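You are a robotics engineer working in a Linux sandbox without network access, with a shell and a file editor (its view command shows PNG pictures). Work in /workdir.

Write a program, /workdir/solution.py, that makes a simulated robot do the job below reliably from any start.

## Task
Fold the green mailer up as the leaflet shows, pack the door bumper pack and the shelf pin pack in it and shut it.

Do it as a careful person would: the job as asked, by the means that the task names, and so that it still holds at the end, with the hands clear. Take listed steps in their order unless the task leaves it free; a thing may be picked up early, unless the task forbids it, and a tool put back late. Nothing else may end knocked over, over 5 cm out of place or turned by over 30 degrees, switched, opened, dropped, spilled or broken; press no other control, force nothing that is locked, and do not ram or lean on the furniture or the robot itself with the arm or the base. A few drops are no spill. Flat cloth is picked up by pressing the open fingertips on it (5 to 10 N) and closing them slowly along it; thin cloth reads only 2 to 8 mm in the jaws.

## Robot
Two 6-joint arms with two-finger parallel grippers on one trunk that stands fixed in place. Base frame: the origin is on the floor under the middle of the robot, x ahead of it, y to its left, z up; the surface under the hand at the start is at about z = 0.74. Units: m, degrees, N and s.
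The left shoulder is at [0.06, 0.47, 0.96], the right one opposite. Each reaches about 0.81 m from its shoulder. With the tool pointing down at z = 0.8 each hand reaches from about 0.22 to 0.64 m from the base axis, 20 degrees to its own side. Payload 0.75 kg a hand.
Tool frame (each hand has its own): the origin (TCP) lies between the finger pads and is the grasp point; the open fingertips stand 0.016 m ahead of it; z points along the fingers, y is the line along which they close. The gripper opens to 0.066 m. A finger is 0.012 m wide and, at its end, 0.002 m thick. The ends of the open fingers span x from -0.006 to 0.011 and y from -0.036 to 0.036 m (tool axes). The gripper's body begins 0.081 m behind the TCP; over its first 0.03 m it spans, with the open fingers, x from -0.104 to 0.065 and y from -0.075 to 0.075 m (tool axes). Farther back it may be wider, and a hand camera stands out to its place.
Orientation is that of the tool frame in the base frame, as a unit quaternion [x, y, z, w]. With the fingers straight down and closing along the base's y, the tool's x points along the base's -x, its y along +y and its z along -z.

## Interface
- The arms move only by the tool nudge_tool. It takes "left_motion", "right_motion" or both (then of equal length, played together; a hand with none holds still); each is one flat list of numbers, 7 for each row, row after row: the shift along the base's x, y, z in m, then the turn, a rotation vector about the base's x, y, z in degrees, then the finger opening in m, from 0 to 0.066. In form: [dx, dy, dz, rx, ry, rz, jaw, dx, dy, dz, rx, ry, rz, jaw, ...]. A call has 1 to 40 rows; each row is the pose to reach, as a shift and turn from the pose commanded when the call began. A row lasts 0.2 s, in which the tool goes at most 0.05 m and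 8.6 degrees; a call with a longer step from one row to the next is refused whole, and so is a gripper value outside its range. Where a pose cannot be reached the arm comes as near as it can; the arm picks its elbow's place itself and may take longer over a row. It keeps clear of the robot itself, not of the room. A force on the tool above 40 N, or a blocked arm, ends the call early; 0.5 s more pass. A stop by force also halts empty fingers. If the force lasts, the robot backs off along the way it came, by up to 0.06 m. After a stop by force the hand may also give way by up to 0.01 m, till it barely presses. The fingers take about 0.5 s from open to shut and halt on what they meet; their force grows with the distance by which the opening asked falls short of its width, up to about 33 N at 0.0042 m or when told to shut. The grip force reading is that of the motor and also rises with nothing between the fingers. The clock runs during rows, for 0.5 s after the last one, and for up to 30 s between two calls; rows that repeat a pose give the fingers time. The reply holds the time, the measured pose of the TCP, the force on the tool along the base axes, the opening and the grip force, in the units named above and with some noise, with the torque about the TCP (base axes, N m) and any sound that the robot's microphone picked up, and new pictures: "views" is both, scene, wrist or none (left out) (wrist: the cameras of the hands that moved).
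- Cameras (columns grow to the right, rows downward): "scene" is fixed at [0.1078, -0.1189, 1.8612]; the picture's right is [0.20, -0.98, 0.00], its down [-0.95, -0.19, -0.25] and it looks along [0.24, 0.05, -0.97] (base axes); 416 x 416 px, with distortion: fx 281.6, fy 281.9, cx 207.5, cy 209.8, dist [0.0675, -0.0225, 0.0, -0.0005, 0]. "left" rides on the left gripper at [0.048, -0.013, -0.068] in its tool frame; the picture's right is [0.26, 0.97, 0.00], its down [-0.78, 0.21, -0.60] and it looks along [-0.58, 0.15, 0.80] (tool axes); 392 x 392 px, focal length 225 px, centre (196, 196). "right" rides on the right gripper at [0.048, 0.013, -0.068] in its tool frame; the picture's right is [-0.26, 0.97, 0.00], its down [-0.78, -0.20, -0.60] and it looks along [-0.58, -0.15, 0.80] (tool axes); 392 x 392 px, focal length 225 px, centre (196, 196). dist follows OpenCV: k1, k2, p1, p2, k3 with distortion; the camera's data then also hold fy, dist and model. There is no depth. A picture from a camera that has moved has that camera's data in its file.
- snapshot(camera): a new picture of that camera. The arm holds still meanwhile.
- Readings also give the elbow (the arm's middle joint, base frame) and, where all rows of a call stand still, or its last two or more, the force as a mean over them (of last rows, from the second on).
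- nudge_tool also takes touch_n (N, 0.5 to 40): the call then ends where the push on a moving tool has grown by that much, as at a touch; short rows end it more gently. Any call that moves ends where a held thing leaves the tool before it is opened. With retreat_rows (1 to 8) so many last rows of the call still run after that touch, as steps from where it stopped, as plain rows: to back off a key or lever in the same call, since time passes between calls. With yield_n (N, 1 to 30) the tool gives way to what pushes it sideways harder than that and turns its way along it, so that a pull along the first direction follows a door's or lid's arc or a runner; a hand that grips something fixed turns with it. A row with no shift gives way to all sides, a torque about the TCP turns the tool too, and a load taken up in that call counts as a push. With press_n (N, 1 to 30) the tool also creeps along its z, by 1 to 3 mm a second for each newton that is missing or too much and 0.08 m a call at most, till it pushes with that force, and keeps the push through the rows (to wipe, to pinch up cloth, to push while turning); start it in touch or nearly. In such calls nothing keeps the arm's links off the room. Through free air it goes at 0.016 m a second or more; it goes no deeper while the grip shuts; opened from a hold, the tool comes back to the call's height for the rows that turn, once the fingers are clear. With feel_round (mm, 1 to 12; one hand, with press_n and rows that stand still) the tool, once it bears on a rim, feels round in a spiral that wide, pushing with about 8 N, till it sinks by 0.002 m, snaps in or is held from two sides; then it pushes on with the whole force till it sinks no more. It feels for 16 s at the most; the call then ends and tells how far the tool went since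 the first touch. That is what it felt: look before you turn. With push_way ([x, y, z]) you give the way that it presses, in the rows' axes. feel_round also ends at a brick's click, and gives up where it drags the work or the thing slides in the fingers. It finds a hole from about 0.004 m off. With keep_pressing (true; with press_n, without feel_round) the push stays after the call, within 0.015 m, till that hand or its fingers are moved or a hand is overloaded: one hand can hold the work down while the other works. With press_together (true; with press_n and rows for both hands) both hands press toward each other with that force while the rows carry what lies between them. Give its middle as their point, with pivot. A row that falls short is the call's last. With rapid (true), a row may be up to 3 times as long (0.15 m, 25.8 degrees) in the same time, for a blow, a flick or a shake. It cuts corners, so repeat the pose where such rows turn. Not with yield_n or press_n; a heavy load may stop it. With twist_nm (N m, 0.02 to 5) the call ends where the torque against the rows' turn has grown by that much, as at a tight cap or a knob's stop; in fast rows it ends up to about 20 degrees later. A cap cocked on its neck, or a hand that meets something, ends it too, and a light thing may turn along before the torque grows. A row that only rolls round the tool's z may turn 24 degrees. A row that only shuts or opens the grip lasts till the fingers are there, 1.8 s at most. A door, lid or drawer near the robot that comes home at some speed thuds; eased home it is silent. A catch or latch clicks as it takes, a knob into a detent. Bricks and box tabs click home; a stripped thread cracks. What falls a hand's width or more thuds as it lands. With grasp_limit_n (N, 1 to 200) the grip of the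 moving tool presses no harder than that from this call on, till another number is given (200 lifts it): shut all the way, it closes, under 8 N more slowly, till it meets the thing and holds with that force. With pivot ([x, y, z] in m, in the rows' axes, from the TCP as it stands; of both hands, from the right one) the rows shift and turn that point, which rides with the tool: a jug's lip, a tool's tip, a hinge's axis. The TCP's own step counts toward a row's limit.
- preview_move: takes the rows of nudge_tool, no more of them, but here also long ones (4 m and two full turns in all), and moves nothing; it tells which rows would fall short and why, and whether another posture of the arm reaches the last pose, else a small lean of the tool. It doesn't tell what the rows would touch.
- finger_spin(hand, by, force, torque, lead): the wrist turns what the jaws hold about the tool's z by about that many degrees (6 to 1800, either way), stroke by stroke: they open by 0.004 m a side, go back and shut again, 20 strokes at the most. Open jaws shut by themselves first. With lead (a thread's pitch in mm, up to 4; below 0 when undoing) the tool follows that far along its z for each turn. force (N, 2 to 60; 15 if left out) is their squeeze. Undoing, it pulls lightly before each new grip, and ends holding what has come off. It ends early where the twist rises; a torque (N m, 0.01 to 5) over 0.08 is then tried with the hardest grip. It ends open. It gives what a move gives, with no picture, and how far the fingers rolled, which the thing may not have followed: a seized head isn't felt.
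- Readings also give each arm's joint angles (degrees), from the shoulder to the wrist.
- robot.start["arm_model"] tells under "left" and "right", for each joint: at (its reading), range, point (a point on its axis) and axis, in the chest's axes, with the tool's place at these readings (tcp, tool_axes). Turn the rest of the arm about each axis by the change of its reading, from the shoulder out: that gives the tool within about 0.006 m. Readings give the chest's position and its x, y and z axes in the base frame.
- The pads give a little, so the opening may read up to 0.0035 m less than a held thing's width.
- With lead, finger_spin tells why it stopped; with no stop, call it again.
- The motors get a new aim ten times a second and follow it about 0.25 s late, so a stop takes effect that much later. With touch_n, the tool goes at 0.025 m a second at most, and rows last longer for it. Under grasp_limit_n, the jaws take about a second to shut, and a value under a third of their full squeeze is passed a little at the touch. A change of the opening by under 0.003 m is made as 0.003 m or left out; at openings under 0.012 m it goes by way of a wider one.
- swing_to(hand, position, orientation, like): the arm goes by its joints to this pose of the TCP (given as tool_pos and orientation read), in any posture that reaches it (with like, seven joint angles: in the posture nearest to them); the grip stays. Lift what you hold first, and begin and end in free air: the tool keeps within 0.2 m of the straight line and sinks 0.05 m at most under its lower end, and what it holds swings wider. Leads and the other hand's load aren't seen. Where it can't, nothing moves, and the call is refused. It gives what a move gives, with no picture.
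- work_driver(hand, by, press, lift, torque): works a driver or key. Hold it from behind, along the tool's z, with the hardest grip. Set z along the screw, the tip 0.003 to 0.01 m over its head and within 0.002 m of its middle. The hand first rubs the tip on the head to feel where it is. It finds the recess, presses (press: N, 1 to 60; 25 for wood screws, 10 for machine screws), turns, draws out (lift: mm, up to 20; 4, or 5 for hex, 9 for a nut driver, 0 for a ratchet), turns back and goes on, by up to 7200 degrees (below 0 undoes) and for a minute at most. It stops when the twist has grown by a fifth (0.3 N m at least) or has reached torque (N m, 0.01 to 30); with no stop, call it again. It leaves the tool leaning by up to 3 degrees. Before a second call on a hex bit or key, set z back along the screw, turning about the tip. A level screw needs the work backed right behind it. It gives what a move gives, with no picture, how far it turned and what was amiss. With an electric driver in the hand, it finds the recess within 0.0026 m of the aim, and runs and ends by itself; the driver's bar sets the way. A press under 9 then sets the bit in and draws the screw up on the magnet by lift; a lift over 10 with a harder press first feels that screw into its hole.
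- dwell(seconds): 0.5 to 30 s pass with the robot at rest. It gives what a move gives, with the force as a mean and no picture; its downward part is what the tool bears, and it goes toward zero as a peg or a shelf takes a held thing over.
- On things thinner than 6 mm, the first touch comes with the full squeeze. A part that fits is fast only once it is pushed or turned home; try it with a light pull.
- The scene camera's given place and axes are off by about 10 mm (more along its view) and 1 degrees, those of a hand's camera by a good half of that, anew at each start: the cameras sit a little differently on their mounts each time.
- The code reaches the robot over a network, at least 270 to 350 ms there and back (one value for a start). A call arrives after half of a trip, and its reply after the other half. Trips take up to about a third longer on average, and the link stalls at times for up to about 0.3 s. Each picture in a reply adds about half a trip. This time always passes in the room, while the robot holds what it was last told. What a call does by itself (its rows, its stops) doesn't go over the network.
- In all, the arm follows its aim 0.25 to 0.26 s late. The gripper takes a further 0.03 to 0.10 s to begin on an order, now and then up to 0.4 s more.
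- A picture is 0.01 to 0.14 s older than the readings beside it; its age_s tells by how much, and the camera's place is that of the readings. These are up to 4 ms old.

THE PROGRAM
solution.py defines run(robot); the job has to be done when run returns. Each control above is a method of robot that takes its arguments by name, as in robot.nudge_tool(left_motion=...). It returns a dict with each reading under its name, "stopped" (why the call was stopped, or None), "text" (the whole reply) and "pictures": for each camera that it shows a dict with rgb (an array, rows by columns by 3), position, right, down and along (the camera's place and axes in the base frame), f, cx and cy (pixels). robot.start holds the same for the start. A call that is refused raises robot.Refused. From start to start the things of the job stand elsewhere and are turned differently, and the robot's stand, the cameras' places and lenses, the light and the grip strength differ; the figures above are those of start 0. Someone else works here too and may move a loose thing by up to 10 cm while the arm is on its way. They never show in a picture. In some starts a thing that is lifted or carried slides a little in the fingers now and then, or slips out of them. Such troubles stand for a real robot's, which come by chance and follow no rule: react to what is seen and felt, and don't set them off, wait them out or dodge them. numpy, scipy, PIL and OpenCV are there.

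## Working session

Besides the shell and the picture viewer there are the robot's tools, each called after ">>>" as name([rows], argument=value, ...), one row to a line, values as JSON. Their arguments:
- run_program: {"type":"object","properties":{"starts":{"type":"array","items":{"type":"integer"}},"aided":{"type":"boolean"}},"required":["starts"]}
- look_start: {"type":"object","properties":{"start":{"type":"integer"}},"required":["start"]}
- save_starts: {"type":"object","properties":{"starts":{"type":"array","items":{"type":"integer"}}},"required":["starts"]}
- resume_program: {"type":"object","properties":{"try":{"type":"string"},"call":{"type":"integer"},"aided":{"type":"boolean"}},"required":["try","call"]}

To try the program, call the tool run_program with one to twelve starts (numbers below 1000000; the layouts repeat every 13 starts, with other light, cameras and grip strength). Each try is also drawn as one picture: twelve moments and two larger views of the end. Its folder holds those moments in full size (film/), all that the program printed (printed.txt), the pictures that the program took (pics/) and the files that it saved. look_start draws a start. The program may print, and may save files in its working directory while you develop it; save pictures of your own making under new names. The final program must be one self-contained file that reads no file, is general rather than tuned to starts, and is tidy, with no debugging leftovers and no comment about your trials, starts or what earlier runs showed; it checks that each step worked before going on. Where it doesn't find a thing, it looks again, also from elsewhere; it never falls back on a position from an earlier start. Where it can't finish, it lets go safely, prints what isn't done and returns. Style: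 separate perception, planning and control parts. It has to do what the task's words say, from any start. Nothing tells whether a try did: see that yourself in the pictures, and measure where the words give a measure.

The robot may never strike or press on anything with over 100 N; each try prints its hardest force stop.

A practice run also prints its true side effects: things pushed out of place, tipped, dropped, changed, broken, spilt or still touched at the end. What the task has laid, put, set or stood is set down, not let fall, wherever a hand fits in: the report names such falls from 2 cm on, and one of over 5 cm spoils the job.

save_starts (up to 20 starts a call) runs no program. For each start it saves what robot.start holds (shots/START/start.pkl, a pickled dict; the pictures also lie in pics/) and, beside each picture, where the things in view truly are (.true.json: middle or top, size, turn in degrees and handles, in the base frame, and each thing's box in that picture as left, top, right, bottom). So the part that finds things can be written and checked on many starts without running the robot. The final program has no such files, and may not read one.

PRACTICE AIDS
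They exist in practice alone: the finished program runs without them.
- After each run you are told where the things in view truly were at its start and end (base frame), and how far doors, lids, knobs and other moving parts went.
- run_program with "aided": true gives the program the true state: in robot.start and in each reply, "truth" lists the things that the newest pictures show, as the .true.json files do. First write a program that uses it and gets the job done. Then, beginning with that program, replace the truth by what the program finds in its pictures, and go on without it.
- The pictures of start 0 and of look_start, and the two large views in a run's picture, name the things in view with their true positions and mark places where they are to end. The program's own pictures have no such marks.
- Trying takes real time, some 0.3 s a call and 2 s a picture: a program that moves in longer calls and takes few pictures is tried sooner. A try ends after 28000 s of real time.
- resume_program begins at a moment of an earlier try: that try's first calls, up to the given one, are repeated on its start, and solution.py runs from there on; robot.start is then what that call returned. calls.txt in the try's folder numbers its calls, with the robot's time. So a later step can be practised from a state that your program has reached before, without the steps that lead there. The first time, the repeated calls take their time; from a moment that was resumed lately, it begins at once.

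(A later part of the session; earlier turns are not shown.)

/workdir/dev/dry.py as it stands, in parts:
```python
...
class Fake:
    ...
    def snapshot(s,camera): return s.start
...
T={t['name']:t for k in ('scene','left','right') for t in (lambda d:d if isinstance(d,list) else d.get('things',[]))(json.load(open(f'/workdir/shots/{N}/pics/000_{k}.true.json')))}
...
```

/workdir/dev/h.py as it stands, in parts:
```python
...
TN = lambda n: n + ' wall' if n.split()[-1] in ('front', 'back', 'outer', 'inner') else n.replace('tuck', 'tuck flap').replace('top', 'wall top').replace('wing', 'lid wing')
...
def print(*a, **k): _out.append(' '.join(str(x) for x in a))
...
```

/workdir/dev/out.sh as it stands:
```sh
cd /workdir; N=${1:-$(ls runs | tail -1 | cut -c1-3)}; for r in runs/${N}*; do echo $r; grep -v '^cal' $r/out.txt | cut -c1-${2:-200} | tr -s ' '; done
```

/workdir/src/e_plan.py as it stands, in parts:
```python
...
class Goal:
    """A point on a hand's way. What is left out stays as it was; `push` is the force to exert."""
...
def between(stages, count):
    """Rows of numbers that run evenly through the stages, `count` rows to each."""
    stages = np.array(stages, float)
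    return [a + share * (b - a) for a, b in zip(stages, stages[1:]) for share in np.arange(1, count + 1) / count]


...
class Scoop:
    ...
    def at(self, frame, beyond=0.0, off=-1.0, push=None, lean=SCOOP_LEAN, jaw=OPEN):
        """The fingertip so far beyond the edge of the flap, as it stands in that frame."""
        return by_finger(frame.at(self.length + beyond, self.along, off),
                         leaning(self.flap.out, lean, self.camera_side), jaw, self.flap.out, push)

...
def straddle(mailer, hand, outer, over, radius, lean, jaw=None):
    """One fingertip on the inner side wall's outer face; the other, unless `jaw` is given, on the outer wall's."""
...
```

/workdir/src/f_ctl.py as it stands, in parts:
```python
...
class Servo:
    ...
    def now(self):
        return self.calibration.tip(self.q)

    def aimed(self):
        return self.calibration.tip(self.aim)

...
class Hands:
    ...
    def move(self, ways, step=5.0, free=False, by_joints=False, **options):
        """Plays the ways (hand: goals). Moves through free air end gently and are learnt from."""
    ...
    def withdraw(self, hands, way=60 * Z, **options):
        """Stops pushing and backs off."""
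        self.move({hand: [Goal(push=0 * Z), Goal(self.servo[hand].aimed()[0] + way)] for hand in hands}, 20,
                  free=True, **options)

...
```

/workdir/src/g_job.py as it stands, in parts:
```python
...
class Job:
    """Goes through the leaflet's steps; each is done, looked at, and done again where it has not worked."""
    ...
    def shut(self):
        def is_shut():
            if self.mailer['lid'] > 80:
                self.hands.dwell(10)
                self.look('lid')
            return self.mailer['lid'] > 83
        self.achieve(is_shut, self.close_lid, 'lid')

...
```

```bash
cd /workdir; sed -n 1,260p src/g_job.py
```

```text
# ======================================================================= the job

class Job:
    """Goes through the leaflet's steps; each is done, looked at, and done again where it has not worked."""

    def __init__(self, robot):
        self.hands, self.mailer, self.packs = Hands(robot), None, dict.fromkeys(HANDS)
        self.unhidden, self.bent, self.clicks, self.laden = dict.fromkeys(HANDS, 1), {}, dict.fromkeys(HANDS, 0), None

    def steps(self):
        return [('find the mailer', self.survey), ('clear the packs away', self.park_packs),
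                ('bring the blank within reach', self.place_blank), ('fold the front wall', self.front_wall),
                ('fold the back wall', self.back_wall), ('fold the ears in', self.ears),
                ('fold the outer side walls', self.outer_walls), ('lock the right side wall', lambda: self.side('right')),
                ('lock the left side wall', lambda: self.side('left')), ('fold the tuck flap', self.tuck),
                ('fold the wings', self.wings), ('put the packs in', self.pack), ('shut the lid', self.shut)]

    def achieve(self, done, act, *parts, tries=4):
        """Acts and looks, at those parts above all, until it is done."""
        for _ in range(tries):
            if done():
                return
            try:
                act()
            except Trouble as trouble:
                print('Backing off, as', trouble)
                self.let_go()
            self.look(*parts)
        if not done():
            raise Trouble('it did not work in %d tries' % tries)

    def let_go(self):
        """Frees both hands; a pack is set down first."""
        hands = self.hands
        for hand in sorted(HANDS, key=lambda hand: hands[hand].push[2] < -15):
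            opening = hands[hand].opening
            hands.back_off(hand, hands[hand].jaw if hand == self.laden or opening < 1 else min(opening + 22, OPEN))
        if self.laden:
            self.set_aside(self.laden)

    # ------------------------------------------------------------------- looking

    def view(self, hand):
        view = self.hands.view(hand)
        view.clear *= self.unhidden[hand]
        return view

    def views_from(self, goals):
        self.hands.travel(goals)
        return [self.view(hand) for hand in goals]

    def survey(self):
        """Looks at the flat blank from many sides, which also tells how arms and cameras truly stand."""
        hands = self.hands
        for height in (990, 1030, 960):
            views = self.views_from({hand: Goal(np.array([340, 40, height]) + 240 * outward(hand), DOWN, OPEN) for hand in HANDS})
            for poses in zip(*(SURVEY[hand] for hand in HANDS)):
                views += self.views_from({hand: Goal(*hands[hand].calibration.tip(np.radians(q))) for hand, q in zip(HANDS, poses)})
            self.unhidden = {hand: beside_fingers([view for view in views if view.hand == hand]) for hand in HANDS}
            for view in views:
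                view.clear *= self.unhidden[view.hand]
            rough = find_blank(views, hands.calibrations())
            if rough is None:
                continue
            calibrations, self.mailer, self.scatter = calibrate(views[2:], rough)
            if (self.scatter > 8).sum() <= 2:
                for hand in HANDS:
                    hands[hand].calibration = calibrations[hand]
                    self.packs[hand] = find_pack(PACK_OF[hand], views, calibrations)
                return self.look()
        raise Trouble('the flat blank is not to be made out')

    def look(self, *parts):
        """Both hands go up and see how the mailer lies; those parts may stand in any way."""
        calibrations = self.hands.calibrations()
        for distance in (360, 380, 420, 360):
            views = self.views_from({hand: self.hands.reachable(hand, overviews(self.mailer, hand, distance)) for hand in HANDS})
            choices = [shapes(part) for part in parts]
            seen = track(views, calibrations, self.mailer, choices)
            if seen[1] > 0.25:
                seen = min(seen, track(views, calibrations, search(views, calibrations, self.mailer), choices), key=lambda fit: fit[1])
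            if seen[1] < 0.4:
                shift, self.mailer = self.mailer.away(seen[0].place), seen[0]
                if shift < 50:
                    return views
            elif distance > 360:
                parts = ('front', 'back', 'left side', 'right side', 'lid', *parts)
        raise Trouble('the mailer is not to be made out')

    def glance(self, hand, flap):
        """A look at a flap on the table, with that hand's camera from where it is."""
        mailer, misfit = track([self.view(hand)], self.hands.calibrations(), self.mailer,
                               [[{flap: angle} for angle in (0, 10, 20, 30)]], 3)
        if misfit > 0.4 or self.mailer.away(mailer.place) > 15:
            raise Trouble('the mailer is not where it was')
        self.mailer = mailer

    def seek_pack(self, hand):
        """Looks closely at the hand's pack; where it is not at its last place, searches the table."""
        last = [(self.packs[hand].foot, (210,)), (self.packs[hand].foot, (330, 210))] if self.packs[hand] else []
        spots = [np.array([x, 0, TABLE]) + y * outward(hand) for y in (330, 470, 170, 20) for x in (350, 500)]
        for spot, distances in last + [(spot, (330, 210)) for spot in spots]:
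            for distance in distances:
                away = self.mailer.away(spot)
                goal = self.hands.reachable(hand, close_ups(hand, spot, max(distance, 330 * (away < 200))))
                pack = find_pack(PACK_OF[hand], self.views_from({hand: goal}), self.hands.calibrations(), TABLE + CARD * (away < 90))
                if pack is None:
                    break
                aimed, spot = spot, pack.foot
            if pack and np.linalg.norm(spot - aimed) < 45:
                self.packs[hand] = pack
                return pack
        raise Trouble('the %s is not to be seen' % PACK_OF[hand])

    # ------------------------------------------------------------------- the packs

    def pick_up(self, hand):
        """Takes the hand's pack by its long sides and lifts it a little."""
        hands = self.hands
        grasp = hands.reachable(hand, pack_grasps(self.seek_pack(hand), hand), 70)
        hands.approach({hand: grasp}, 70, 18)
        hands.move({hand: [grasp]}, 6, free=True)
        hands.move({hand: [Goal(jaw=0)] + [Goal()] * 5}, grasp_limit_n=12)
        self.laden = hand
        self.check_hold(hand)
        hands.move({hand: [Goal(grasp.tip + 16 * Z)]}, 8)

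    def check_hold(self, hand):
        if abs(self.hands[hand].opening + 1 - Pack.SIZES[PACK_OF[hand]][1]) > 5:
            self.laden = None
            raise Trouble('the %s is not between the fingers' % PACK_OF[hand])

    def put_down(self, hand, goal, play):
        """Lowers the pack to the goal, opens by `play` and goes up."""
        hands = self.hands
        hands.move({hand: [goal.shifted(8 * Z)]}, 15, free=True)
        self.check_hold(hand)
        hands.move({hand: [goal, Goal(), Goal(jaw=min(hands[hand].opening + play, OPEN)), Goal(), Goal()]}, 3)
        self.laden = None
        hands.withdraw([hand], 115 * Z, grasp_limit_n=200)

    def set_aside(self, hand):
        """Takes the pack to its place at the side of the table."""
        hands, goal = self.hands, Goal(np.r_[PARKING[hand], TABLE + GRASP_HEIGHT], leaning(X, GRASP_LEAN, -X))
        hands.travel({hand: goal.shifted((hands[hand].aimed()[0] - goal.tip) * Z)})
        self.put_down(hand, goal, 20)
        self.packs[hand] = Pack(PACK_OF[hand], *PARKING[hand], 0)

    def park_packs(self):
        """Makes room for the blank's side flaps and for the hands."""
        for hand in HANDS:
            def clear():
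                pack = self.packs[hand] or self.seek_pack(hand)
                return ((pack.corners()[:, :2] - PARKING[hand]) @ outward(hand)[:2]).min() > -65

            def park():
                self.pick_up(hand)
                self.set_aside(hand)
            self.achieve(clear, park, tries=6)

    def pack(self):
        hands = self.hands
        for hand in HANDS:
            def packed():
                pack = find_pack(PACK_OF[hand], [self.view(side) for side in HANDS], hands.calibrations(), TABLE + CARD)
                if pack and self.mailer.away(pack.foot) < 100:
                    self.packs[hand] = pack
                return pack is not None and in_box(self.mailer, pack)

            def put_in():
                self.bring_to(PACKING_PLACE, 15)
                self.pick_up(hand)
                place, tip = pack_place(self.mailer, hand), hands[hand].aimed()[0]
                if self.mailer.away(tip) > 100:
                    hands.travel({hand: Goal(self.mailer.at(200 * SIDE[hand], 0, 28), place.axes)})
                    self.check_hold(hand)
                    hands.move({hand: [Goal(self.mailer.at(170 * SIDE[hand], 0, 96)), place.shifted(88 * Z)]}, 20, free=True)
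                self.put_down(hand, place, 9)
            self.achieve(packed, put_in, tries=6)

    # ------------------------------------------------------------------- moving the mailer

    def bring_to(self, place, slack):
        """Sees to it that the mailer lies within `slack` of that place."""
        move = self.drag if self.mailer['front'] < 60 else self.carry
        self.achieve(lambda: self.mailer.off(place) < slack, lambda: move(place), tries=6)

    def drag(self, place):
        """Slides the flat blank under two fingertips."""
        hands, route = self.hands, drag_route(self.mailer, place)
        ways = {hand: hands.reachable(hand, drag_ways(route, hand), 100) for hand in HANDS}
        hands.press({hand: way[0] for hand, way in ways.items()}, DRAG_FORCE)
        self.mailer = self.mailer.placed(*place)
        hands.move(ways, 12)
        hands.move({hand: [way[-1].shifted(-0.7 * hands[hand].miss() * (1, 1, 0))] for hand, way in ways.items()})
        hands.withdraw(HANDS, 100 * Z)

    def carry(self, place):
        """Takes the mailer by its front wall, which is lifted a little."""
        hands, mailer = self.hands, self.mailer
        hand = 'left' if mailer.y + place[1] > -20 else 'right'
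        hands.approach({hand: wall_pinch(mailer, hand, 30)}, 80, 0)
        hands.move({hand: [Goal(jaw=0)] + [Goal()] * 3})
        self.check_pinch(hand)
        offset = (hands[hand].now()[0] - wall_pinch(mailer, hand).tip) * (0, 0, 1)
        self.mailer = mailer.placed(*place)
        hands.move({hand: [wall_pinch(mailer, hand).shifted(offset + 5 * Z), wall_pinch(self.mailer, hand).shifted(offset + 5 * Z)]}, 12, free=True)
        hands.move({hand: [wall_pinch(self.mailer, hand).shifted(offset + Z), Goal(), Goal(jaw=24), Goal(), Goal()]})
        hands.withdraw([hand], 90 * Z)

    def place_blank(self):
        self.bring_to(WALL_PLACE, 14)

    # ------------------------------------------------------------------- folding

    def hold(self, hand, pose, above=100.0):
        self.hands.press({hand: holding(self.mailer, *pose)}, HOLD_FORCE, above)

    def check_pinch(self, hand):
        if not 0.8 < self.hands[hand].opening < 6:
            raise Trouble('the card is not between the fingers')

    def top(self, name):
        return overfold(name, self.bent.get(name), self.mailer[name])

    def scoop(self, hand, holder, *flap):
        """With the other hand holding the card in line, raises a flap's edge off the table."""
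        hands = self.hands
        self.hold(OTHER[hand], holder)
        hands.approach({hand: Scoop(self.mailer, *flap).start()}, 90, 20)
        for _ in range(6):
            self.glance(hand, flap[0])
            scoop = Scoop(self.mailer, *flap)
            if scoop.gap > 7:
                return scoop
            hands.move({hand: [scoop.start().shifted(5 * Z)]}, 7, free=True)
            hands.move({hand: [scoop.start(), Goal(push=-3 * Z), Goal()]}, 2)
            hands.move({hand: scoop.engage(), OTHER[hand]: [Goal(push=6 * scoop.flap.out - HOLD_FORCE * Z)]}, 1.5)
            hands.move({hand: scoop.lift()}, 14)
            hands.move({OTHER[hand]: [Goal(push=-HOLD_FORCE * Z)]})
        raise Trouble('the %s does not come off the table' % flap[0])

    def front_wall(self):
        self.achieve(lambda: self.mailer['front'] > 80, self.raise_front, 'front', 'left front ear', 'right front ear')

    def raise_front(self):
        hands, top, angle = self.hands, self.top('front'), self.mailer['front']
        self.bring_to(WALL_PLACE, 16)
        flap = ('front', 30, self.mailer.right)
        if angle < 35:
            scoop = self.scoop('right', FRONT_HOLD, *flap)
            way = scoop.under(SCOOP_LEAN) + scoop.overfolding(10, top)
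        else:
            self.hold('left', FRONT_HOLD)
            scoop = Scoop(self.mailer, *flap)
            way = scoop.overfolding(angle - 15, top)
            hands.approach({'right': Goal(way[0].tip, way[0].axes, way[0].jaw)}, 90)
        hands.move({'right': way}, 7)
        hands.insist('right')
        hands.dwell(5)
```

```bash
cd /workdir; sed -n 260,490p src/g_job.py
```

```text
        hands.dwell(5)
        self.bent['front'] = top
        self.note('held', 'right')
        back = scoop.overfolding(70, top)
        hands.move({'right': [Goal(back[-4].tip), Goal(back[0].tip, push=0 * Z), Goal(back[0].tip + 12 * scoop.flap.out)]}, 10)
        hands.withdraw(HANDS, 80 * Z)
        self.mailer = self.mailer.folded({'front': 88, 'left front ear': -26, 'right front ear': -26})

    def back_wall(self):
        self.achieve(lambda: self.mailer['back'] > 73 and self.mailer['lid'] < -20, self.raise_back,
                     'back', 'left back ear', 'right back ear')

    def take_wing(self, top):
        """Gets the left wing between the fingers and the other hand on the base. Gives the stages of the way up."""
        hands = self.hands
        if self.mailer['back'] < 7:
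            scoop = self.scoop('left', LID_HOLD, 'left wing', 198, -self.mailer.back)
            stages = crank_stages(0, top)
            hands.move({'left': scoop.under(40) + [scoop.bending(scoop.flap.bent(8), 20, 14, 45)] + wing_entry(self.mailer, 'left', stages[0])}, 6)
            hands.withdraw(['right'], 30 * Z)
            self.hold('right', CRANK_HOLD, 75)
        else:
            self.hold('right', CRANK_HOLD)
            stages = crank_stages(self.mailer['back'], top)
            stages[0][1] = self.mailer['lid']
            way = under_wing(self.mailer, 'left', stages[0])
            hands.approach({'left': way[0]}, 90, 0)
            hands.move({'left': way + wing_entry(self.mailer, 'left', stages[0])}, 6)
        self.check_pinch('left')
        return stages

    def raise_back(self):
        """The lid, held by its wing, cranks the back wall up and over while it stays leaning back itself."""
        hands, top = self.hands, self.top('back')
        self.bring_to(LID_PLACE, 10)
        stages, mailer = self.take_wing(top), self.mailer
        hands.move({'left': [crank(mailer, 'left', *stage) for stage in stages[1:] if stage[0] <= 120]}, 8)
        self.check_pinch('left')
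        hands.withdraw(['right'], mailer.way(30, -20, 110))
        self.hold('right', FLAP_HOLD)
        hands.move({'left': [crank(mailer, 'left', *stage) for stage in stages if stage[0] > 120]}, 8)
        hands.dwell(3)
        hands.insist('left', 1)
        hands.dwell(4)
        self.check_pinch('left')
        self.bent['back'] = top
        self.note('held', 'left', HANDS)
        rest = (88, -38, 0, 20)
        hands.move({'left': [wing_pinch(mailer, 'left', *stage, push=share * hands['left'].push) for *stage, share in
                             between([(*stages[-1], 1), (125, -51, 0, 24, 0.6), (*rest, 0)], 7)]}, 10)
        hands.move({'left': [Goal(jaw=40), Goal(), Goal(), wing_pinch(mailer, 'left', *rest, depth=85)]}, 15)
        hands.withdraw(HANDS, 80 * Z)
        self.mailer = mailer.folded({'back': 86, 'lid': -37, 'left wing': 5, 'left back ear': -25, 'right back ear': -25})

    def ears(self):
        for hand in HANDS:
            names = ['%s %s ear' % (hand, wall) for wall in ('back', 'front')]
            left_open = lambda: [name for name in names if self.mailer[name] < 85.5 and self.top(name) > self.bent.get(name, 0) + 2
                                 or self.mailer[name] < 78]
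            self.achieve(lambda: not left_open(), lambda: self.push_ears(hand, left_open()), *names)

    def push_ears(self, hand, names):
        hands = self.hands
        self.bring_to(BOX_PLACE, 9)
        self.hold(OTHER[hand], ASIDE[OTHER[hand]])
        for name in names:
            wall, top = name.split()[1], self.top(name)
            way = ear_way(self.mailer, hand, wall, top)
            hands.approach({hand: way[0]}, 90)
            hands.move({hand: way}, 9)
            hands.dwell(6)
            self.bent[name] = top
            hands.move({hand: [ear_push(self.mailer, hand, wall, *row) for row in between([(top, 1), (88, 0), (60, 0)], 4)]}, 15)
            hands.withdraw([hand], self.mailer.way(SIDE[hand] * 20, 0, 70))
            self.mailer = self.mailer.folded({name: 90})
        hands.withdraw([OTHER[hand]], 90 * Z)

    def outer_walls(self):
        for hand in HANDS:
            self.achieve(lambda: self.mailer[hand + ' outer'] > 30, lambda: self.raise_side(hand), hand + ' side')

    def raise_side(self, hand):
        hands = self.hands
        self.bring_to(BOX_PLACE, 15)
        scoop = self.scoop(hand, LOCK_HOLD[OTHER[hand]], hand + ' inner', 8, -self.mailer.back)
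        way = [scoop.bending(side_folded(self.mailer, hand, outer, over).frame(hand + ' inner'), over / 2, depth, lean)
               for outer, over, depth, lean in between(SIDE_RISE, 5)]
        hands.move({hand: scoop.under(36) + way}, 9)
        hands.dwell(3)
        hands.move({hand: [Goal(way[-4].tip), Goal(way[11].tip, push=0 * Z), Goal(way[10].tip + 25 * scoop.flap.out)]}, 15)
        hands.withdraw(HANDS, 100 * Z)
        self.mailer = side_folded(self.mailer, hand, 46, 16)

    def side(self, hand):
        """The inner wall's tabs click into the base; without a click, a wall that stays down after all tries must do."""
        try:
            self.achieve(lambda: self.mailer.locked(hand) and self.clicks[hand] >= 2, lambda: self.lock_side(hand), hand + ' side')
        except Trouble:
            if not self.mailer.locked(hand):
                raise
            print('The %s inner wall is down, but only %d of its 2 tabs clicked.' % (hand, self.clicks[hand]))

    def press_ear(self, hand, wall):
        """Bears on an ear's top edge, so that its wall stands upright."""
        self.hands.approach({hand: ear_press(self.mailer, hand, wall, 0, 0)}, 80, 5)
        self.hands.move({hand: [ear_press(self.mailer, hand, wall, *row) for row in between([(0, 0), (0, 3), (1, 6)], 6)]}, 4)

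    def straighten(self, hand):
        """Front and back wall sag outward, and their ears then stand too high for the side wall to go over them."""
        ears = [(side, wall) for wall in ('front', 'back') for side in HANDS
                if self.mailer['%s %s ear' % (side, wall)] > 96 and self.mailer.over(side) < 55
                or side != hand and self.mailer[wall] < (88 if wall == 'front' else 82)]
        for side, wall in ears:
            name = '%s %s ear' % (side, wall)
            self.press_ear(side, wall)
            self.hands.dwell(6)
            self.hands.withdraw([side], 110 * Z)
            self.mailer = self.mailer.folded({wall: 90, name: min(self.mailer[name], 91)})
        if ears:
            self.look()

    def lock_side(self, hand):
        hands, holder = self.hands, OTHER[hand]
        first = not self.mailer.locked(holder)
        self.bring_to(BOX_PLACE, 15)
        if first:
            self.straighten(hand)
        mailer, way = self.mailer, side_way(self.mailer, hand)
        self.hold(holder, LOCK_HOLD[holder])
        hands.approach({hand: Goal(way[0].tip, way[0].axes, way[0].jaw)}, 70, 8)
        hands.move({hand: way}, 8)
        self.note('over', hand, HANDS)
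        if first:
            hands.withdraw([holder], 90 * Z)
            self.mailer = mailer.folded({'back': max(mailer['back'] - 2, 80)})
            self.press_ear(holder, 'back')
        clicks, squeeze = hands.clicks, side_squeeze(mailer, hand, way[-1], hands[hand].now()[0][2] + 1)
        hands.move({hand: squeeze}, 8)
        self.note('shut', hand, HANDS)
        for force in (22, 27):
            if self.clicks[hand] + hands.clicks - clicks < 2:
                hands.move({hand: [Goal(push=-force * Z), Goal(squeeze[-1].tip - 4 * Z)] + [Goal()] * 6}, grasp_limit_n=9)
                self.note('pulled', hand, HANDS)
        self.clicks[hand] += hands.clicks - clicks
        hands.move({hand: [Goal(push=0 * Z), Goal(jaw=26), Goal(), Goal()]}, grasp_limit_n=200)
        hands.withdraw(HANDS, 90 * Z)
        self.mailer = mailer.folded({hand + ' outer': 90, hand + ' top': 81, hand + ' inner': 99, 'front': 90.5, 'back': 89})

    def tuck(self):
        self.achieve(lambda: self.mailer['tuck'] > 60, self.bend_tuck, 'lid')

    def bend_tuck(self):
        hands = self.hands
        self.bring_to(BOX_PLACE, 15)
        self.hold('right', LOCK_HOLD['right'])
        mailer, start, top = self.mailer, self.mailer['tuck'], self.top('tuck')
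        hands.approach({'left': tuck_pinch(mailer, 'left', start, -20, 44)}, 70, 0)
        hands.move({'left': [tuck_pinch(mailer, 'left', start), Goal(jaw=0)] + [Goal()] * 4}, 10)
        self.check_pinch('left')
        hands.move({'left': [tuck_pinch(mailer, 'left', angle) for angle in np.r_[start:top:4.8, top]]})
        hands.dwell(6)
        self.bent['tuck'], rest = top, 0.59 * top
        hands.move({'left': [tuck_pinch(mailer, 'left', rest + 25), tuck_pinch(mailer, 'left', rest), Goal(jaw=24), Goal(), Goal(),
                             tuck_pinch(mailer, 'left', rest, -75)]}, 15)
        hands.withdraw(HANDS, 90 * Z)
        self.mailer = mailer.folded({'tuck': rest})

    def wings(self):
        for hand in HANDS:
            name = hand + ' wing'
            self.achieve(lambda: self.mailer[name] > (82 if self.bent.get(name, 0) < 170 else 72), lambda: self.bend_wing(hand), name)

    def bend_wing(self, hand):
        hands, name = self.hands, hand + ' wing'
        self.bring_to(BOX_PLACE, 15)
        self.hold(OTHER[hand], LOCK_HOLD[OTHER[hand]])
        mailer, top = self.mailer, self.top(name)
        way = [wing_push(mailer, hand, angle) for angle in np.r_[min(mailer[name], 60) - 18:min(top, 166):8, min(top, 166)]]
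        hands.approach({hand: way[0].shifted(35 * SIDE[hand] * mailer.right)}, 80, 0)
        hands.move({hand: way}, 8)
        if top > 168:
            hands.move({hand: [Goal(way[-1].tip - 4 * mailer.frame('lid').normal, jaw=0, push=0 * Z)] + [Goal()] * 7}, 8, grasp_limit_n=18)
        hands.dwell(6)
        self.bent[name] = top
        self.note('held', hand)
        hands.move({hand: [wing_push(mailer, hand, angle, play=4) for angle in np.arange(min(top, 160) - 10, 65, -15)]}, 10, grasp_limit_n=200)
        hands.withdraw([hand], 75 * SIDE[hand] * mailer.right)
        hands.withdraw(HANDS, 90 * Z)
        self.mailer = mailer.folded({name: 85})

    def shut(self):
        def is_shut():
            if self.mailer['lid'] > 80:
                self.hands.dwell(10)
                self.look('lid')
            return self.mailer['lid'] > 83
        self.achieve(is_shut, self.close_lid, 'lid')

    def close_lid(self):
        """The hand tips the lid forward, pinches the tuck flap in behind the front wall and presses the lid home."""
        hands = self.hands
        self.bring_to(PACKING_PLACE, 20)
        mailer = self.mailer
        lid, tuck = mailer['lid'], mailer['tuck']
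        grip = lambda *stages: [corner_grip(mailer, 'left', *row) for row in between(stages, 8)]
        if lid < 5:
            hands.press({'right': wall_press(mailer)}, 10)
        first = corner_grip(mailer, 'left', lid - 3, tuck, 12, 20)
        hands.approach({'left': first.shifted(-70 * mailer.right * (lid < 5))}, 50, 0)
        hands.move({'left': [first] + grip((lid - 3, tuck, 12), (max(lid + 4, 10), tuck, 3)) + [Goal(push=-3 * Z)]}, 8)
        if lid < 5:
            hands.withdraw(['right'], mailer.way(110, -10, 70))
        hands.travel({'right': viewing('right', mailer.at(40, 0, 80), mailer.way(1, -0.1, 0.9), 230)})
        lid = max(lid + 4, 10)
        stages = [(lid, tuck, 0), (max(lid, 35), 100, 0), (max(lid, 54), 118, 0), (max(lid, 70), 118, 0)]
        for pair in zip(stages, stages[1:]):
            hands.move({'left': grip(*pair)}, 8)
            self.note('lid', 'left', ['right'])
        hands.move({'left': grip(stages[-1], (72, 112, 25)) + [lid_press(mailer, 'left', angle) for angle in range(74, 91, 2)]}, 8)
        self.note('lid', 'left', ['right'])
        hands.move({'left': [Goal(push=-12 * Z)]}, 8)
        hands.dwell(6)
        hands.withdraw(['left'], 90 * Z)
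        self.mailer = mailer.folded({'lid': 90, 'tuck': 90})
```

```bash
cd /workdir; cat dev/chk.py | head -80; cat dev/h.py; cat dev/build.py
```

```text
# offline clearance checker and wire-frame drawing
import glob
for f in sorted(glob.glob('/workdir/src/[a-f]_*.py')): exec(compile(open(f).read(), f, 'exec'))
np.set_printoptions(precision=1, suppress=True, linewidth=200)
def _box(x0,x1,y0,y1,z0,z1): return np.array([[x,y,z] for z in (z0,z1) for x,y in ((x0,y0),(x1,y0),(x1,y1),(x0,y1))],float)
def hand_parts(hand,jaw):
    P={}
    for s,n in ((1,'+'),(-1,'-')):
        j=jaw/2
        def sec(z):
            t=-z/68; return [[x,s*y,z] for x,y in ((-6-26*t,j+4*t),(6+16*t,j+4*t),(6+16*t,j+2+24*t),(-6-26*t,j+2+24*t))]
        P['tip'+n]=np.array(sec(0)+sec(-15)); P['fing'+n]=np.array(sec(-15)+sec(-68)); P['carr'+n]=_box(-25,15,s*(j+4),s*(j+24),-68,-97)
    y=13*SIDE[hand]
    P['rail']=_box(-30,12,-76,76,-97,-121); P['cam']=_box(30,62,y-13,y+13,-86,-111); P['d405']=_box(-104,-30,-21,21,-111,-156); P['body']=_box(-35,28,-32,32,-121,-235)
    return P
def _samp(b,n=7):
    t=np.linspace(0,1,n); a,c,d=[g.ravel()[:,None] for g in np.meshgrid(t,t,t)]
    f=lambda q:(q[0]*(1-a)+q[1]*a)*(1-c)+(q[3]*(1-a)+q[2]*a)*c
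    return f(b[:4])*(1-d)+f(b[4:])*d
def cloud(hand,g,jaw=None):
    jaw=g.jaw if g.jaw is not None else jaw or 0
    return {k:_samp(b,11 if k in('rail','body','d405') else 7)@g.axes.T+g.tip for k,b in hand_parts(hand,jaw).items()}
def pdist(m,name,P):
    f=m.frame(name); o=PANELS[name].outline; d=P-f.origin; q=np.c_[d@f.out,d@f.along]; w=d@f.normal
    a=o; b=np.roll(o,-1,0); e=b-a; t=np.clip(((q[:,None]-a)*e).sum(2)/(e*e).sum(1),0,1); ed=np.linalg.norm(q[:,None]-a-t[...,None]*e,axis=2).min(1)
    with np.errstate(all='ignore'):
        ins=(((a[:,1]>q[:,1:])!=(b[:,1]>q[:,1:]))&(q[:,:1]<a[:,0]+(q[:,1:]-a[:,1])*e[:,0]/e[:,1])).sum(1)%2==1
    return np.hypot(np.where(ins,0,ed),w)-1.5
def clear(m,hand,g,other=None,lim=10,jaw=None,tag='',skip=()):
    C=cloud(hand,g,jaw); out=[]
    for k,P in C.items():
        for n in PANELS:
            if n in skip or (k.startswith('tip') and n=='base'): continue
            d=pdist(m,n,P).min()
            if d<lim and not k.startswith('tip') and not (k.startswith('fing') and d>3): out.append('%s/%s %.0f'%(k,n,d))
        if not k.startswith(('tip','fing')) and P[:,2].min()-740<lim+3: out.append('%s/table %.0f'%(k,P[:,2].min()-740))
        d=np.hypot(np.maximum(P[:,0]-160,0),np.maximum(P[:,2]-830,0)).min()
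        if d<26: out.append('%s/PLATE %.0f'%(k,d))
        z=(P[:,1]<-40)&(P[:,0]>520+.5*(P[:,2]-740))
        if z.any(): out.append(k+'/LEAFLET')
    if other is not None:
        from scipy.spatial import cKDTree
        O=cloud(OTHER[hand],other); T=cKDTree(np.vstack(list(O.values()))); d,k=min((T.query(P)[0].min(),k) for k,P in C.items())
        if d<45: out.append('%s/OTHER %.0f'%(k,d))
    q=inverse(hand,g.tip-16*g.axes[:,2],g.axes); reach=np.linalg.norm(g.tip-215.4*g.axes[:,2]-SHOULDER[hand])
    ok=q is not None and (q>JOINT_LOW).all() and (q<JOINT_HIGH).all()
    print(tag,hand[0],'r%.0f'%reach,'' if ok else 'UNREACHABLE',None if q is None else np.degrees(q).round().astype(int),'; '.join(out))
def draw(items,path='v/d.png',s=.9,cols=2):
    """items: (mailer,{hand:goal}); each gets a view from the front and one from the left side"""
    ims=[]
    for m,hs in items:
        row=[]
        for ax in (np.array([m.right,-Z]),np.array([m.back,-Z]),np.array([m.right,-m.back])):
            W,H=int(480*s),int(330*s); im=np.full((H,W,3),255,'u1'); c=m.at(0,30 if ax[0]@m.back>.5 or ax[1]@Z==0 else 0,140)
            pr=lambda P:np.round((P-c)@ax.T*s+[W/2,H/2]).astype('i4')
            for n in PANELS: cv2.polylines(im,[pr(m.corners(n))],True,(0,150,0),1,cv2.LINE_AA)
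            for h,g in hs.items():
                for b in hand_parts(h,g.jaw or 0).values(): cv2.polylines(im,[cv2.convexHull(pr(b@g.axes.T+g.tip))],True,(200,0,0) if h=='left' else (0,0,200),1,cv2.LINE_AA)
            row.append(im)
        ims.append(np.hstack(row))
    cv2.imwrite(path,np.vstack(ims))
import pickle,time
TP=pickle.load(open('/workdir/dev/truepose.pkl','rb'))
def logviews(run):
    """[(call number, hand, View, truth)] of a run's log"""
    L=pickle.load(open(run+'/log.pkl','rb')); out=[]; q={}
    for i,(n,kw,r) in enumerate(L):
        for h in HANDS:
            if h+'_tool_pos' in r: q[h]=read_joints(r,h)
        for h,p in (r.get('pictures') or {}).items():
            if h in HANDS:
                v=View(p,h,q[h]); v.rgb=p['rgb']; v.call=i; v.truth=r.get('truth'); out.append(v)
    return out
def overlay(v,cam,m):
    c=np.zeros((784,784),'u1'); paint_mailer(c,cam,m); c=c[::2,::2]; e=cv2.morphologyEx(c,cv2.MORPH_GRADIENT,square(2))>0
    im=v.rgb[...,::-1].copy(); im[v.clear<.5]//=2; im[e]=(255,0,255); return im[::-1,::-1]
def sheet(ims,cols=4,sc=.85,path='v/m.png'):
    ims=list(ims)
    while len(ims)%cols: ims.append(np.zeros_like(ims[0]))
    cv2.imwrite(path,cv2.resize(np.vstack([np.hstack(ims[r:r+cols]) for r in range(0,len(ims),cols)]),None,fx=sc,fy=sc,interpolation=cv2.INTER_AREA))

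# ---- development harness
import pickle as _pk, builtins as _bi, traceback as _tb, base64 as _b64, zlib as _zl
np.set_printoptions(precision=1, suppress=True, linewidth=200)
TN = lambda n: n + ' wall' if n.split()[-1] in ('front', 'back', 'outer', 'inner') else n.replace('tuck', 'tuck flap').replace('top', 'wall top').replace('wing', 'lid wing')
AB = lambda n: ''.join(w[0] for w in n.split()) if ' ' in n else n
_out, _log, _T, _ck = [], [], {}, {}
def print(*a, **k): _out.append(' '.join(str(x) for x in a))
def _truth(r): return {t['name'].replace('green mailer ', ''): t for t in r.get('truth') or []}
def _fmt(m, names=CREASES):
    if m['left top'] > 60 and m['right top'] > 60 and getattr(_job, 'quiet', 0): names = [n for n in names if n.split()[-1] not in ('ear', 'outer', 'inner')]
    return '@%.0f %.0f %.1f ' % (m.x, m.y, m.yaw) + ' '.join(('%s=%.1f' if n.split()[-1] in ('top', 'inner', 'outer') and m[n] > 60 else '%s=%.0f') % (AB(n), m[n]) for n in names if abs(m[n]) > 1.5)
class _Spy:
    def __init__(s, robot):
        s._r = robot; s.start = robot.start; s.Refused = robot.Refused; s.n = 0; s.dry = getattr(robot, 'dry', None) is True; s.fresh = {}
        _log.append(('start', {}, robot.start, 0)); _T.update(_truth(robot.start))
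    def __getattr__(s, n):
        f = getattr(s._r, n)
        def g(**kw):
            if n != 'snapshot' and '_job' in globals() and not s.dry: _ck['c%d' % s.n] = _pk.dumps(_save(_job))
            r = f(**kw); s.n += 1; _log.append((n, kw, r, s.n)); T = _truth(r); _T.update(T); s.fresh.update(T)
            for w in ('click', 'thud', 'crack', 'tear', 'snap', 'crunch'):
                if n != 'snapshot' and w in r.get('text', ''): i = r['text'].index(w); print('   sound', s.n, r['text'][max(i - 25, 0):i + 30].replace('\n', ' ')); break
            return r
        return g
def _true_mailer(m, T):
    if 'green mailer' not in _T: return m
    t = _T['green mailer']; m = m.placed(1e3 * t['centre'][0], 1e3 * t['centre'][1], t['yaw']).folded({n: T[TN(n)]['now'] for n in CREASES if TN(n) in T})
    ks = [n for n in ('front', 'back', 'left outer', 'right outer') if TN(n) in T]
    if ks: m = m.placed(*least_squares(lambda p: np.r_[np.concatenate([m.placed(*p).frame(n).origin[:2] - 1e3 * np.array(T[TN(n)]['pivot'][:2]) for n in ks]), p[0] - m.x, p[1] - m.y, p[2] - m.yaw], [m.x, m.y, m.yaw]).x)
    a, b = getattr(_job, 'gauge', ((0, 0, 0), (0, 0, 0))); p = about(Z, b[2] - a[2])[:2, :2] @ (m.x - a[0], m.y - a[1])
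    return m.placed(p[0] + b[0], p[1] + b[1], m.yaw + b[2] - a[2])
def _note(s, tag, hand=None, cams=None):
    r = s.hands.robot
    if r.dry: return
    r.fresh = {}
    for c in cams or ([hand] if hand else ['scene']): r.snapshot(camera=c)
    m = _true_mailer(s.mailer, r.fresh) if _T else s.mailer; M = np.array([m.right, m.back, Z]); tilt = r.fresh.get('green mailer', {}).get('tilt')
    print(r.n, tag, _fmt(m, [n for n in CREASES if TN(n) in r.fresh]), 'TILT%d' % tilt if tilt else '', *([] if hand is None else ['| miss', M @ s.hands[hand].miss(), 'F', M @ s.hands[hand].force, 'op %.1f' % s.hands[hand].opening]))
Job.note = _note
_track = track; _looks = []
def track(views, cals, mailer, *a, **k):
    r = _job.hands.robot
    if r.dry: return mailer, 0.1
    _looks.append(dict(n=r.n, nv=len(views), m=(mailer.x, mailer.y, mailer.yaw, mailer.angles), a=a, k=k, cal={h: c.values for h, c in cals.items()}, q=[v.q for v in views]))
    if _T:
        t = _true_mailer(mailer, _T); _looks[-1]['true'] = (t.x, t.y, t.yaw, t.angles)
    if TRUE_EYES and _T:
        print(r.n, 'TRUE', _fmt(t)); return t, 0.1
    m, d = _track(views, cals, mailer, *a, **k)
    if _T: print(r.n, 'S%d' % len(views), _fmt(m), '| mf%.2f' % d, 'e%.1f %.1f %.1f' % (m.x - t.x, m.y - t.y, m.yaw - t.yaw), ' '.join('%s%+.0f' % (AB(n), m[n] - t[n]) for n in CREASES if abs(m[n] - t[n]) > (1.5 if n in ('front', 'back') else 3.5)))
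    else: print(r.n, 'S%d' % len(views), _fmt(m), '| mf%.2f' % d)
    return m, d
_find_pack = find_pack
def find_pack(name, views, cals, *a, **k):
    p = _find_pack(name, views, cals, *a, **k); t = _T.get(name)
    if t and len(views) < 3: print(_job.hands.robot.n, 'PACK', name[:5], 'true', np.round(1e3 * np.array(t['centre'])), t['yaw'], t.get('tilt'), 'seen', p and (np.round(p.foot[:2]), round(p.yaw)))
    return p
def _save(j):
    S = {h: {**j.hands[h].__dict__, 'calibration': j.hands[h].calibration.values} for h in HANDS}; m = j.mailer
    return dict(n=j.hands.robot.n, S=S, m=m and (m.x, m.y, m.yaw, m.angles), P={k: p and (*p.foot[:2], p.yaw, p.foot[2]) for k, p in j.packs.items()}, T=dict(_T), clicks=j.hands.clicks,
                X={k: v for k, v in j.__dict__.items() if k not in ('hands', 'mailer', 'packs', 'unhidden')})
def _load(j, c):
    for h in HANDS: j.hands[h].__dict__.update(c['S'][h]); j.hands[h].calibration = Calibration(h, c['S'][h]['calibration'])
    j.mailer = c['m'] and Mailer(*c['m']); j.packs = {k: p and Pack(PACK_OF[k], *p) for k, p in c['P'].items()}; j.hands.clicks = c['clicks']; j.unhidden = c['U']; j.hands.robot.n = c['n']; _T.update(c['T']); j.__dict__.update(c['X'])
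def run(robot):
    global _job
    spy = _Spy(robot); c = CHECKPOINT and _pk.loads(_zl.decompress(_b64.b64decode(CHECKPOINT)))
    if c and 'left_tool_pos' not in spy.start:
        spy.start = dict(spy.start)
        for h in HANDS: spy.start.update({h + '_joint angles': np.insert(np.degrees(c['S'][h]['q']), 2, 0), h + '_tool_pos': forward(h, c['S'][h]['q'])[0] / 1e3, h + '_wrist_force': [0, 0, 0], h + '_opening': 0})
    try:
        j = _job = Job(spy)
        if c: _load(j, c)
        if spy.dry: robot.attach(j)
        steps = j.steps(); i = FIRST
        for i, (name, step) in list(enumerate(steps))[FIRST:LAST + 1]:
            _ck[i] = _pk.dumps(_save(j)); print('== step', i, name, 'call', spy.n, 't %.0f' % j.hands.reply.get('time', 0))
            j.quiet = i > 8; step()
            if i == 0 and _T and not spy.dry: t = _true_mailer(j.mailer, _truth(spy.start)); j.gauge = (t.x, t.y, t.yaw), (j.mailer.x, j.mailer.y, j.mailer.yaw)
            if i == 0 and not spy.dry: print('cal', *[j.hands[h].calibration.values for h in HANDS], 'scatter', j.scatter, _fmt(j.mailer), [(p.foot[:2], round(p.yaw)) for p in j.packs.values() if p])
        _ck[i + 1] = _pk.dumps(_save(j)); print('== end call', spy.n, 't %.0f' % j.hands.reply.get('time', 0))
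    except BaseException:
        t = _tb.format_exc(); print(" < ".join(l.strip().split("line ")[-1] for l in t.splitlines() if l.strip().startswith("File"))[-300:], t.splitlines()[-1])
    finally:
        if not spy.dry:
            _ck['fingers'] = _job.unhidden; _pk.dump(_log, open('log.pkl', 'wb')); _pk.dump(_ck, open('ck.pkl', 'wb')); _pk.dump(_looks, open('looks.pkl', 'wb')); open('out.txt', 'w').write('\n'.join(_out) + '\n')
# build.py FIRST LAST [run folder with checkpoint] [true] [x=extra.py]
import sys,glob,pickle,zlib,base64
a=sys.argv[1:]; first,last=int(a[0]),int(a[1]); run=next((x for x in a[2:] if x[0].isdigit()),None); ck=None
if run:
    run=glob.glob('/workdir/runs/%s*'%run)[0]; CK=pickle.load(open(run+'/ck.pkl','rb')); raw=pickle.dumps({**pickle.loads(CK[next((x for x in a[2:] if x[0]=='c' and x[1:].isdigit()),first)]),'U':CK['fingers']}); ck=base64.b64encode(zlib.compress(raw)).decode(); print('resume',run.split('/')[-1],'call',pickle.loads(raw)['n'])
src=''.join(open(f).read() for f in sorted(glob.glob('/workdir/src/[a-g]_*.py')))
ex=''.join(open(x[2:]).read() for x in a if x.startswith('x='))
open('/workdir/solution.py','w').write(src+'\nFIRST, LAST, TRUE_EYES, CHECKPOINT = %r\n'%((first,last,'true' in a,ck),)+open('/workdir/dev/h.py').read()+ex)
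```

```bash
cd /workdir
cat > dev/e24.py <<'E'

DEEP, LEAN = 54, 0
def _st(s, tag, h):
    r = s.hands.robot
    if r.dry: return
    hr = s.hands.reply; r.fresh = {}; r.snapshot(camera=h); T = r.fresh; m = s.mailer; M = np.array([m.right, m.back, Z])
    print(r.n, tag, [T.get(TN(h + ' ' + n), {}).get('now') for n in ('outer', 'top', 'inner')], 'tilt', T.get('green mailer', {}).get('tilt'), 'tip', M @ (s.hands[h].now()[0] - m.at()), 'F', M @ s.hands[h].force, 'op %.1f' % s.hands[h].opening, 'grip', hr[h + '_grip_force'], hr.get('heard', ''))
def _exp(s):
    hands, h, m = s.hands, 'right', s.mailer
    _st(s, 'begin', h)
    way = [straddle(m, h, *row) for row in between([(87, 148, 48, 2), (88, 156, DEEP, -LEAN / 2)], 3)]
    hands.move({h: way}, 4); _st(s, 'deep', h)
    start = way[-1]; shut = straddle(m, h, 90, 180, DEEP - 5, -LEAN, 8); end = np.r_[shut.tip[:2], hands[h].now()[0][2] + 1]
    hands.move({h: [Goal(start.tip + share * (end - start.tip), shut.axes, start.jaw + share * (8 - start.jaw), 0 * Z) for share in np.linspace(0.2, 1, 5)] + [Goal(end, jaw=0)] * 5}, 8); _st(s, 'shut', h)
    if LEAN: hands.move({h: [Goal(axes=straddle(m, h, 90, 180, 40, 0, 8).axes), Goal(), Goal()]}); _st(s, 'upright', h)
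    hands.withdraw(['left'], 90 * Z)
    hands.move({h: [Goal(push=-32 * Z)] + [Goal()] * 3}); _st(s, 'push', h)
    for limit in (25, 22, 19, 16, 13, 10):
        if hands.clicks > 1: break
        tip = hands[h].aimed()[0]; tip[2] = hands[h].now()[0][2]
        hands.move({h: [Goal(tip)] + [Goal()] * 6}, grasp_limit_n=limit); _st(s, 'grip %d' % limit, h)
Job.steps = lambda s: [('x', lambda: _exp(s))] * 20
E
python3 dev/build.py 7 7 050_start25 c270 x=dev/e24.py; python3 dev/dry.py 12 q=1 | tail -3; grep -n "over\|shut\|pulled" runs/050_start25/out.txt | head -8
```

```text
resume 050_start25 call 270
   1 _exp  :: HANDS 27
dry 10 calls 25 s
35:270 over @360 81 -90.9 front=88 back=85 lfe=88 lbe=89 lo=46 lt=2 rfe=91 rbe=92 ro=89.7 rt=91.6 ri=53  | miss [-0.6  0.8  2.9] F [ 4.9 -2.8  3.5] op 33.3
36:278 shut @358 79 -91.0 back=91 lfe=88 lbe=88 lo=45 lt=2 li=13 lw=9 rfe=90 rbe=90 ro=89.1 rt=91.9 ri=71.3 TILT1 | miss [-2.3 -1.   3.1] F [-6.5  3.1 -1.1] op 19.2
37:281 pulled @357 77 -91.1 front=88 lfe=88 lbe=88 lo=45 lt=2 li=13 lw=9 rfe=90 rbe=90 ro=89.1 rt=91.2 ri=72.3  | miss [ 0.2 -2.  -0.7] F [-2.5  0.5 16.8] op 20.4
38:284 pulled @357 77 -91.1 front=88 lfe=88 lbe=88 lo=45 lt=2 li=13 lw=9 rfe=90 rbe=90 ro=89.0 rt=90.7 ri=73.0  | miss [ 0.2 -2.7 -2. ] F [-4.9  2.6 19.1] op 20.7
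44:329 over @360 83 -94.5 front=88 back=92 lid=-33 lfe=86 lbe=89 lo=45 rfe=91 rbe=162 ro=78.7 rt=89.1 ri=17  | miss [-14.5   2.8  38.8] F [11.9 -7.4 31.4] op 35.4
45:337 shut @360 85 -94.5 lfe=86 lbe=94 lo=45 lt=2 li=13 lw=9 rfe=91 rbe=96 ro=60 rt=71.8 ri=38  | miss [1.  2.  0.3] F [-5.5  3.3 -1.6] op 0.0
46:340 pulled @360 85 -94.5 lfe=86 lbe=94 lo=45 lt=2 li=13 lw=9 rfe=90 rbe=96 ro=58 rt=72.3 ri=43  | miss [2.6 1.5 0.9] F [ 5.6 -1.9 21.4] op 0.0
47:343 pulled @360 85 -94.5 lfe=86 lbe=94 lo=45 lt=2 li=13 lw=9 rfe=90 rbe=96 ro=58 rt=72.5 ri=43  | miss [2.6 1.6 0.8] F [ 1.1  0.4 30.6] op 0.0
```

```bash
cd /workdir; sed -i 's/^DEEP, LEAN = 54, 0/DEEP, LEAN = 53, 7/' dev/e24.py; python3 dev/build.py 7 7 050_start25 c270 x=dev/e24.py
```

```text
resume 050_start25 call 270
```

>>> resume_program(try="050_start25", call=270, aided=true)

```text
start 25: the program ran to its end; ended at 878 s after 16 calls; force stops 0; side effects: spares right side is still touched; spares right inner is still touched; picture: runs/052_start25/film.png
truly, at the start (base frame, m): green mailer middle [0.407, -0.004, 0.741], turned -32.0 degrees; door bumper pack middle [0.409, -0.289, 0.749], turned 160.0 degrees; green mailer inside top [0.409, 0.0, 0.743], turned -32.0 degrees; shelf pin pack middle [0.523, 0.384, 0.749], turned -52.0 degrees; green mailer front wall middle [0.357, -0.085, 0.741], turned to 0.0 degrees (shut 90.0, open 0.0); green mailer right front ear middle [0.467, -0.152, 0.741], turned to -0.0 degrees (shut 90.0, open 0.0); green mailer left front ear middle [0.248, -0.016, 0.741], turned to -0.0 degrees (shut 90.0, open 0.0); green mailer left lid wing middle [0.41, 0.219, 0.741], turned to 0.0 degrees (shut 90.0, open 0.0); green mailer left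 back ear middle [0.348, 0.144, 0.741], turned to 0.0 degrees (shut 90.0, open 0.0); green mailer right outer wall middle [0.522, -0.075, 0.741], turned to 0.0 degrees (shut 90.0, open 0.0); green mailer left outer wall middle [0.293, 0.067, 0.741], turned to 0.0 degrees (shut 90.0, open 0.0); green mailer right wall top middle [0.552, -0.093, 0.741], turned to 0.0 degrees (shut 90.0, open 0.0); green mailer left wall top middle [0.263, 0.086, 0.741], turned to 0.0 degrees (shut 90.0, open 0.0); green mailer lid middle [0.507, 0.157, 0.741], turned to 0.0 degrees (shut 90.0, open 0.0); green mailer back wall middle [0.458, 0.078, 0.741], turned to -0.0 degrees (shut 90.0, open 0.0); green mailer left inner wall middle [0.234, 0.104, 0.741], turned to 0.0 degrees (shut 90.0, open 0.0)
truly, at the end (base frame, m): green mailer middle [0.36, 0.082, 0.742], turned -91.0 degrees; door bumper pack middle [0.364, -0.374, 0.749], turned -179.0 degrees; green mailer inside top [0.364, 0.082, 0.743], turned -91.0 degrees; shelf pin pack middle [0.336, 0.453, 0.749], turned 0.0 degrees; green mailer right outer wall middle [0.358, -0.021, 0.773], turned to 89.7 degrees (shut 90.0, open 0.0); green mailer right inner wall middle [0.358, -0.015, 0.774], turned to 98.8 degrees (shut 90.0, open 0.0); green mailer right wall top middle [0.358, -0.018, 0.805], turned to 81.6 degrees (shut 90.0, open 0.0); green mailer back wall middle [0.426, 0.081, 0.773], turned to 87.1 degrees (shut 90.0, open 0.0); green mailer lid middle [0.466, 0.08, 0.853], turned to -35.9 degrees (shut 90.0, open 0.0); green mailer front wall middle [0.295, 0.083, 0.773], turned to 88.5 degrees (shut 90.0, open 0.0); green mailer left back ear middle [0.399, 0.182, 0.773], turned to 88.8 degrees (shut 90.0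, open 0.0); green mailer left front ear middle [0.326, 0.184, 0.773], turned to 88.0 degrees (shut 90.0, open 0.0); green mailer left outer wall middle [0.363, 0.208, 0.764], turned to 45.4 degrees (shut 90.0, open 0.0); green mailer left lid wing middle [0.467, 0.195, 0.856], turned to 8.9 degrees (shut 90.0, open 0.0); green mailer right lid wing middle [0.465, -0.036, 0.854], turned to 0.2 degrees (shut 90.0, open 0.0); green mailer left wall top middle [0.363, 0.232, 0.789], turned to 1.9 degrees (shut 90.0, open 0.0)
truly, parts that move: green mailer front wall turns from 90 (shut) to 0 (open) degrees: 0 at the start, 0 to 147.9 on the way, 88.5 at the end; green mailer right front ear turns from 90 (shut) to 0 (open) degrees: -0 at the start, -32.1 to 154.2 on the way, 89.6 at the end; green mailer left front ear turns from 90 (shut) to 0 (open) degrees: -0 at the start, -32.1 to 149.5 on the way, 88 at the end; green mailer left lid wing turns from 90 (shut) to 0 (open) degrees: 0 at the start, -0.8 to 44.8 on the way, 8.9 at the end; green mailer left back ear turns from 90 (shut) to 0 (open) degrees: 0 at the start, -42 to 151 on the way, 88.8 at the end; green mailer right outer wall turns from 90 (shut) to 0 (open) degrees: 0 at the start, 0 to 90.4 on the way, 89.7 at the end; green mailer left outer wall turns from 90 (shut) to 0 (open) degrees: 0 at the start, 0 to 90.6 on the way, 45.4 at the end; green mailer right wall top turns from 90 (shut) to 0 (open) degrees: 0 at the start, -0.2 to 97.2 on the way, 81.6 at the end
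```

```bash
cd /workdir; sh dev/out.sh
```

```text
runs/052_start25
== step 7 x call 270 t 853
271 begin [89.7, 91.7, 53.2] tilt 0 tip [88.1 0.9 30.6] F [ 5. -2.8 3.5] op 33.3 grip 1.3 
273 deep [90.4, 97.2, 56.5] tilt 0 tip [90.2 2.1 23.6] F [ 4.9 -2.2 3.3] op 30.3 grip 1.4 
275 shut [90.4, 69.0, 111.0] tilt 0 tip [100.5 2.6 25.8] F [-3.5 1.9 -5.5] op 9.0 grip 29.2 
277 upright [90.3, 62.4, 117.4] tilt 0 tip [99.9 2.4 26.4] F [-6. 4.6 -0.5] op 8.1 grip 28.2 
280 push [90.2, 65.6, 114.3] tilt 0 tip [100.7 1.1 25.7] F [ 0.3 0. 26. ] op 8.1 grip 27.9 
282 grip 25 [90.0, 69.4, 110.6] tilt 0 tip [100.8 1. 25.3] F [-0.7 0.3 25.9] op 8.1 grip 28.6 
284 grip 22 [89.9, 72.3, 107.9] tilt 0 tip [101.1 1.1 24.8] F [ 2.9 -0.5 27.6] op 8.4 grip 28.8 
 sound 285 01, 0.0001, 1.0]] heard: click, click
286 grip 19 [89.7, 81.6, 98.8] tilt 0 tip [101.9 -0.6 16.6] F [-5.6 3.3 19.7] op 8.7 grip 15.7 click, click
== end call 286 t 877
```

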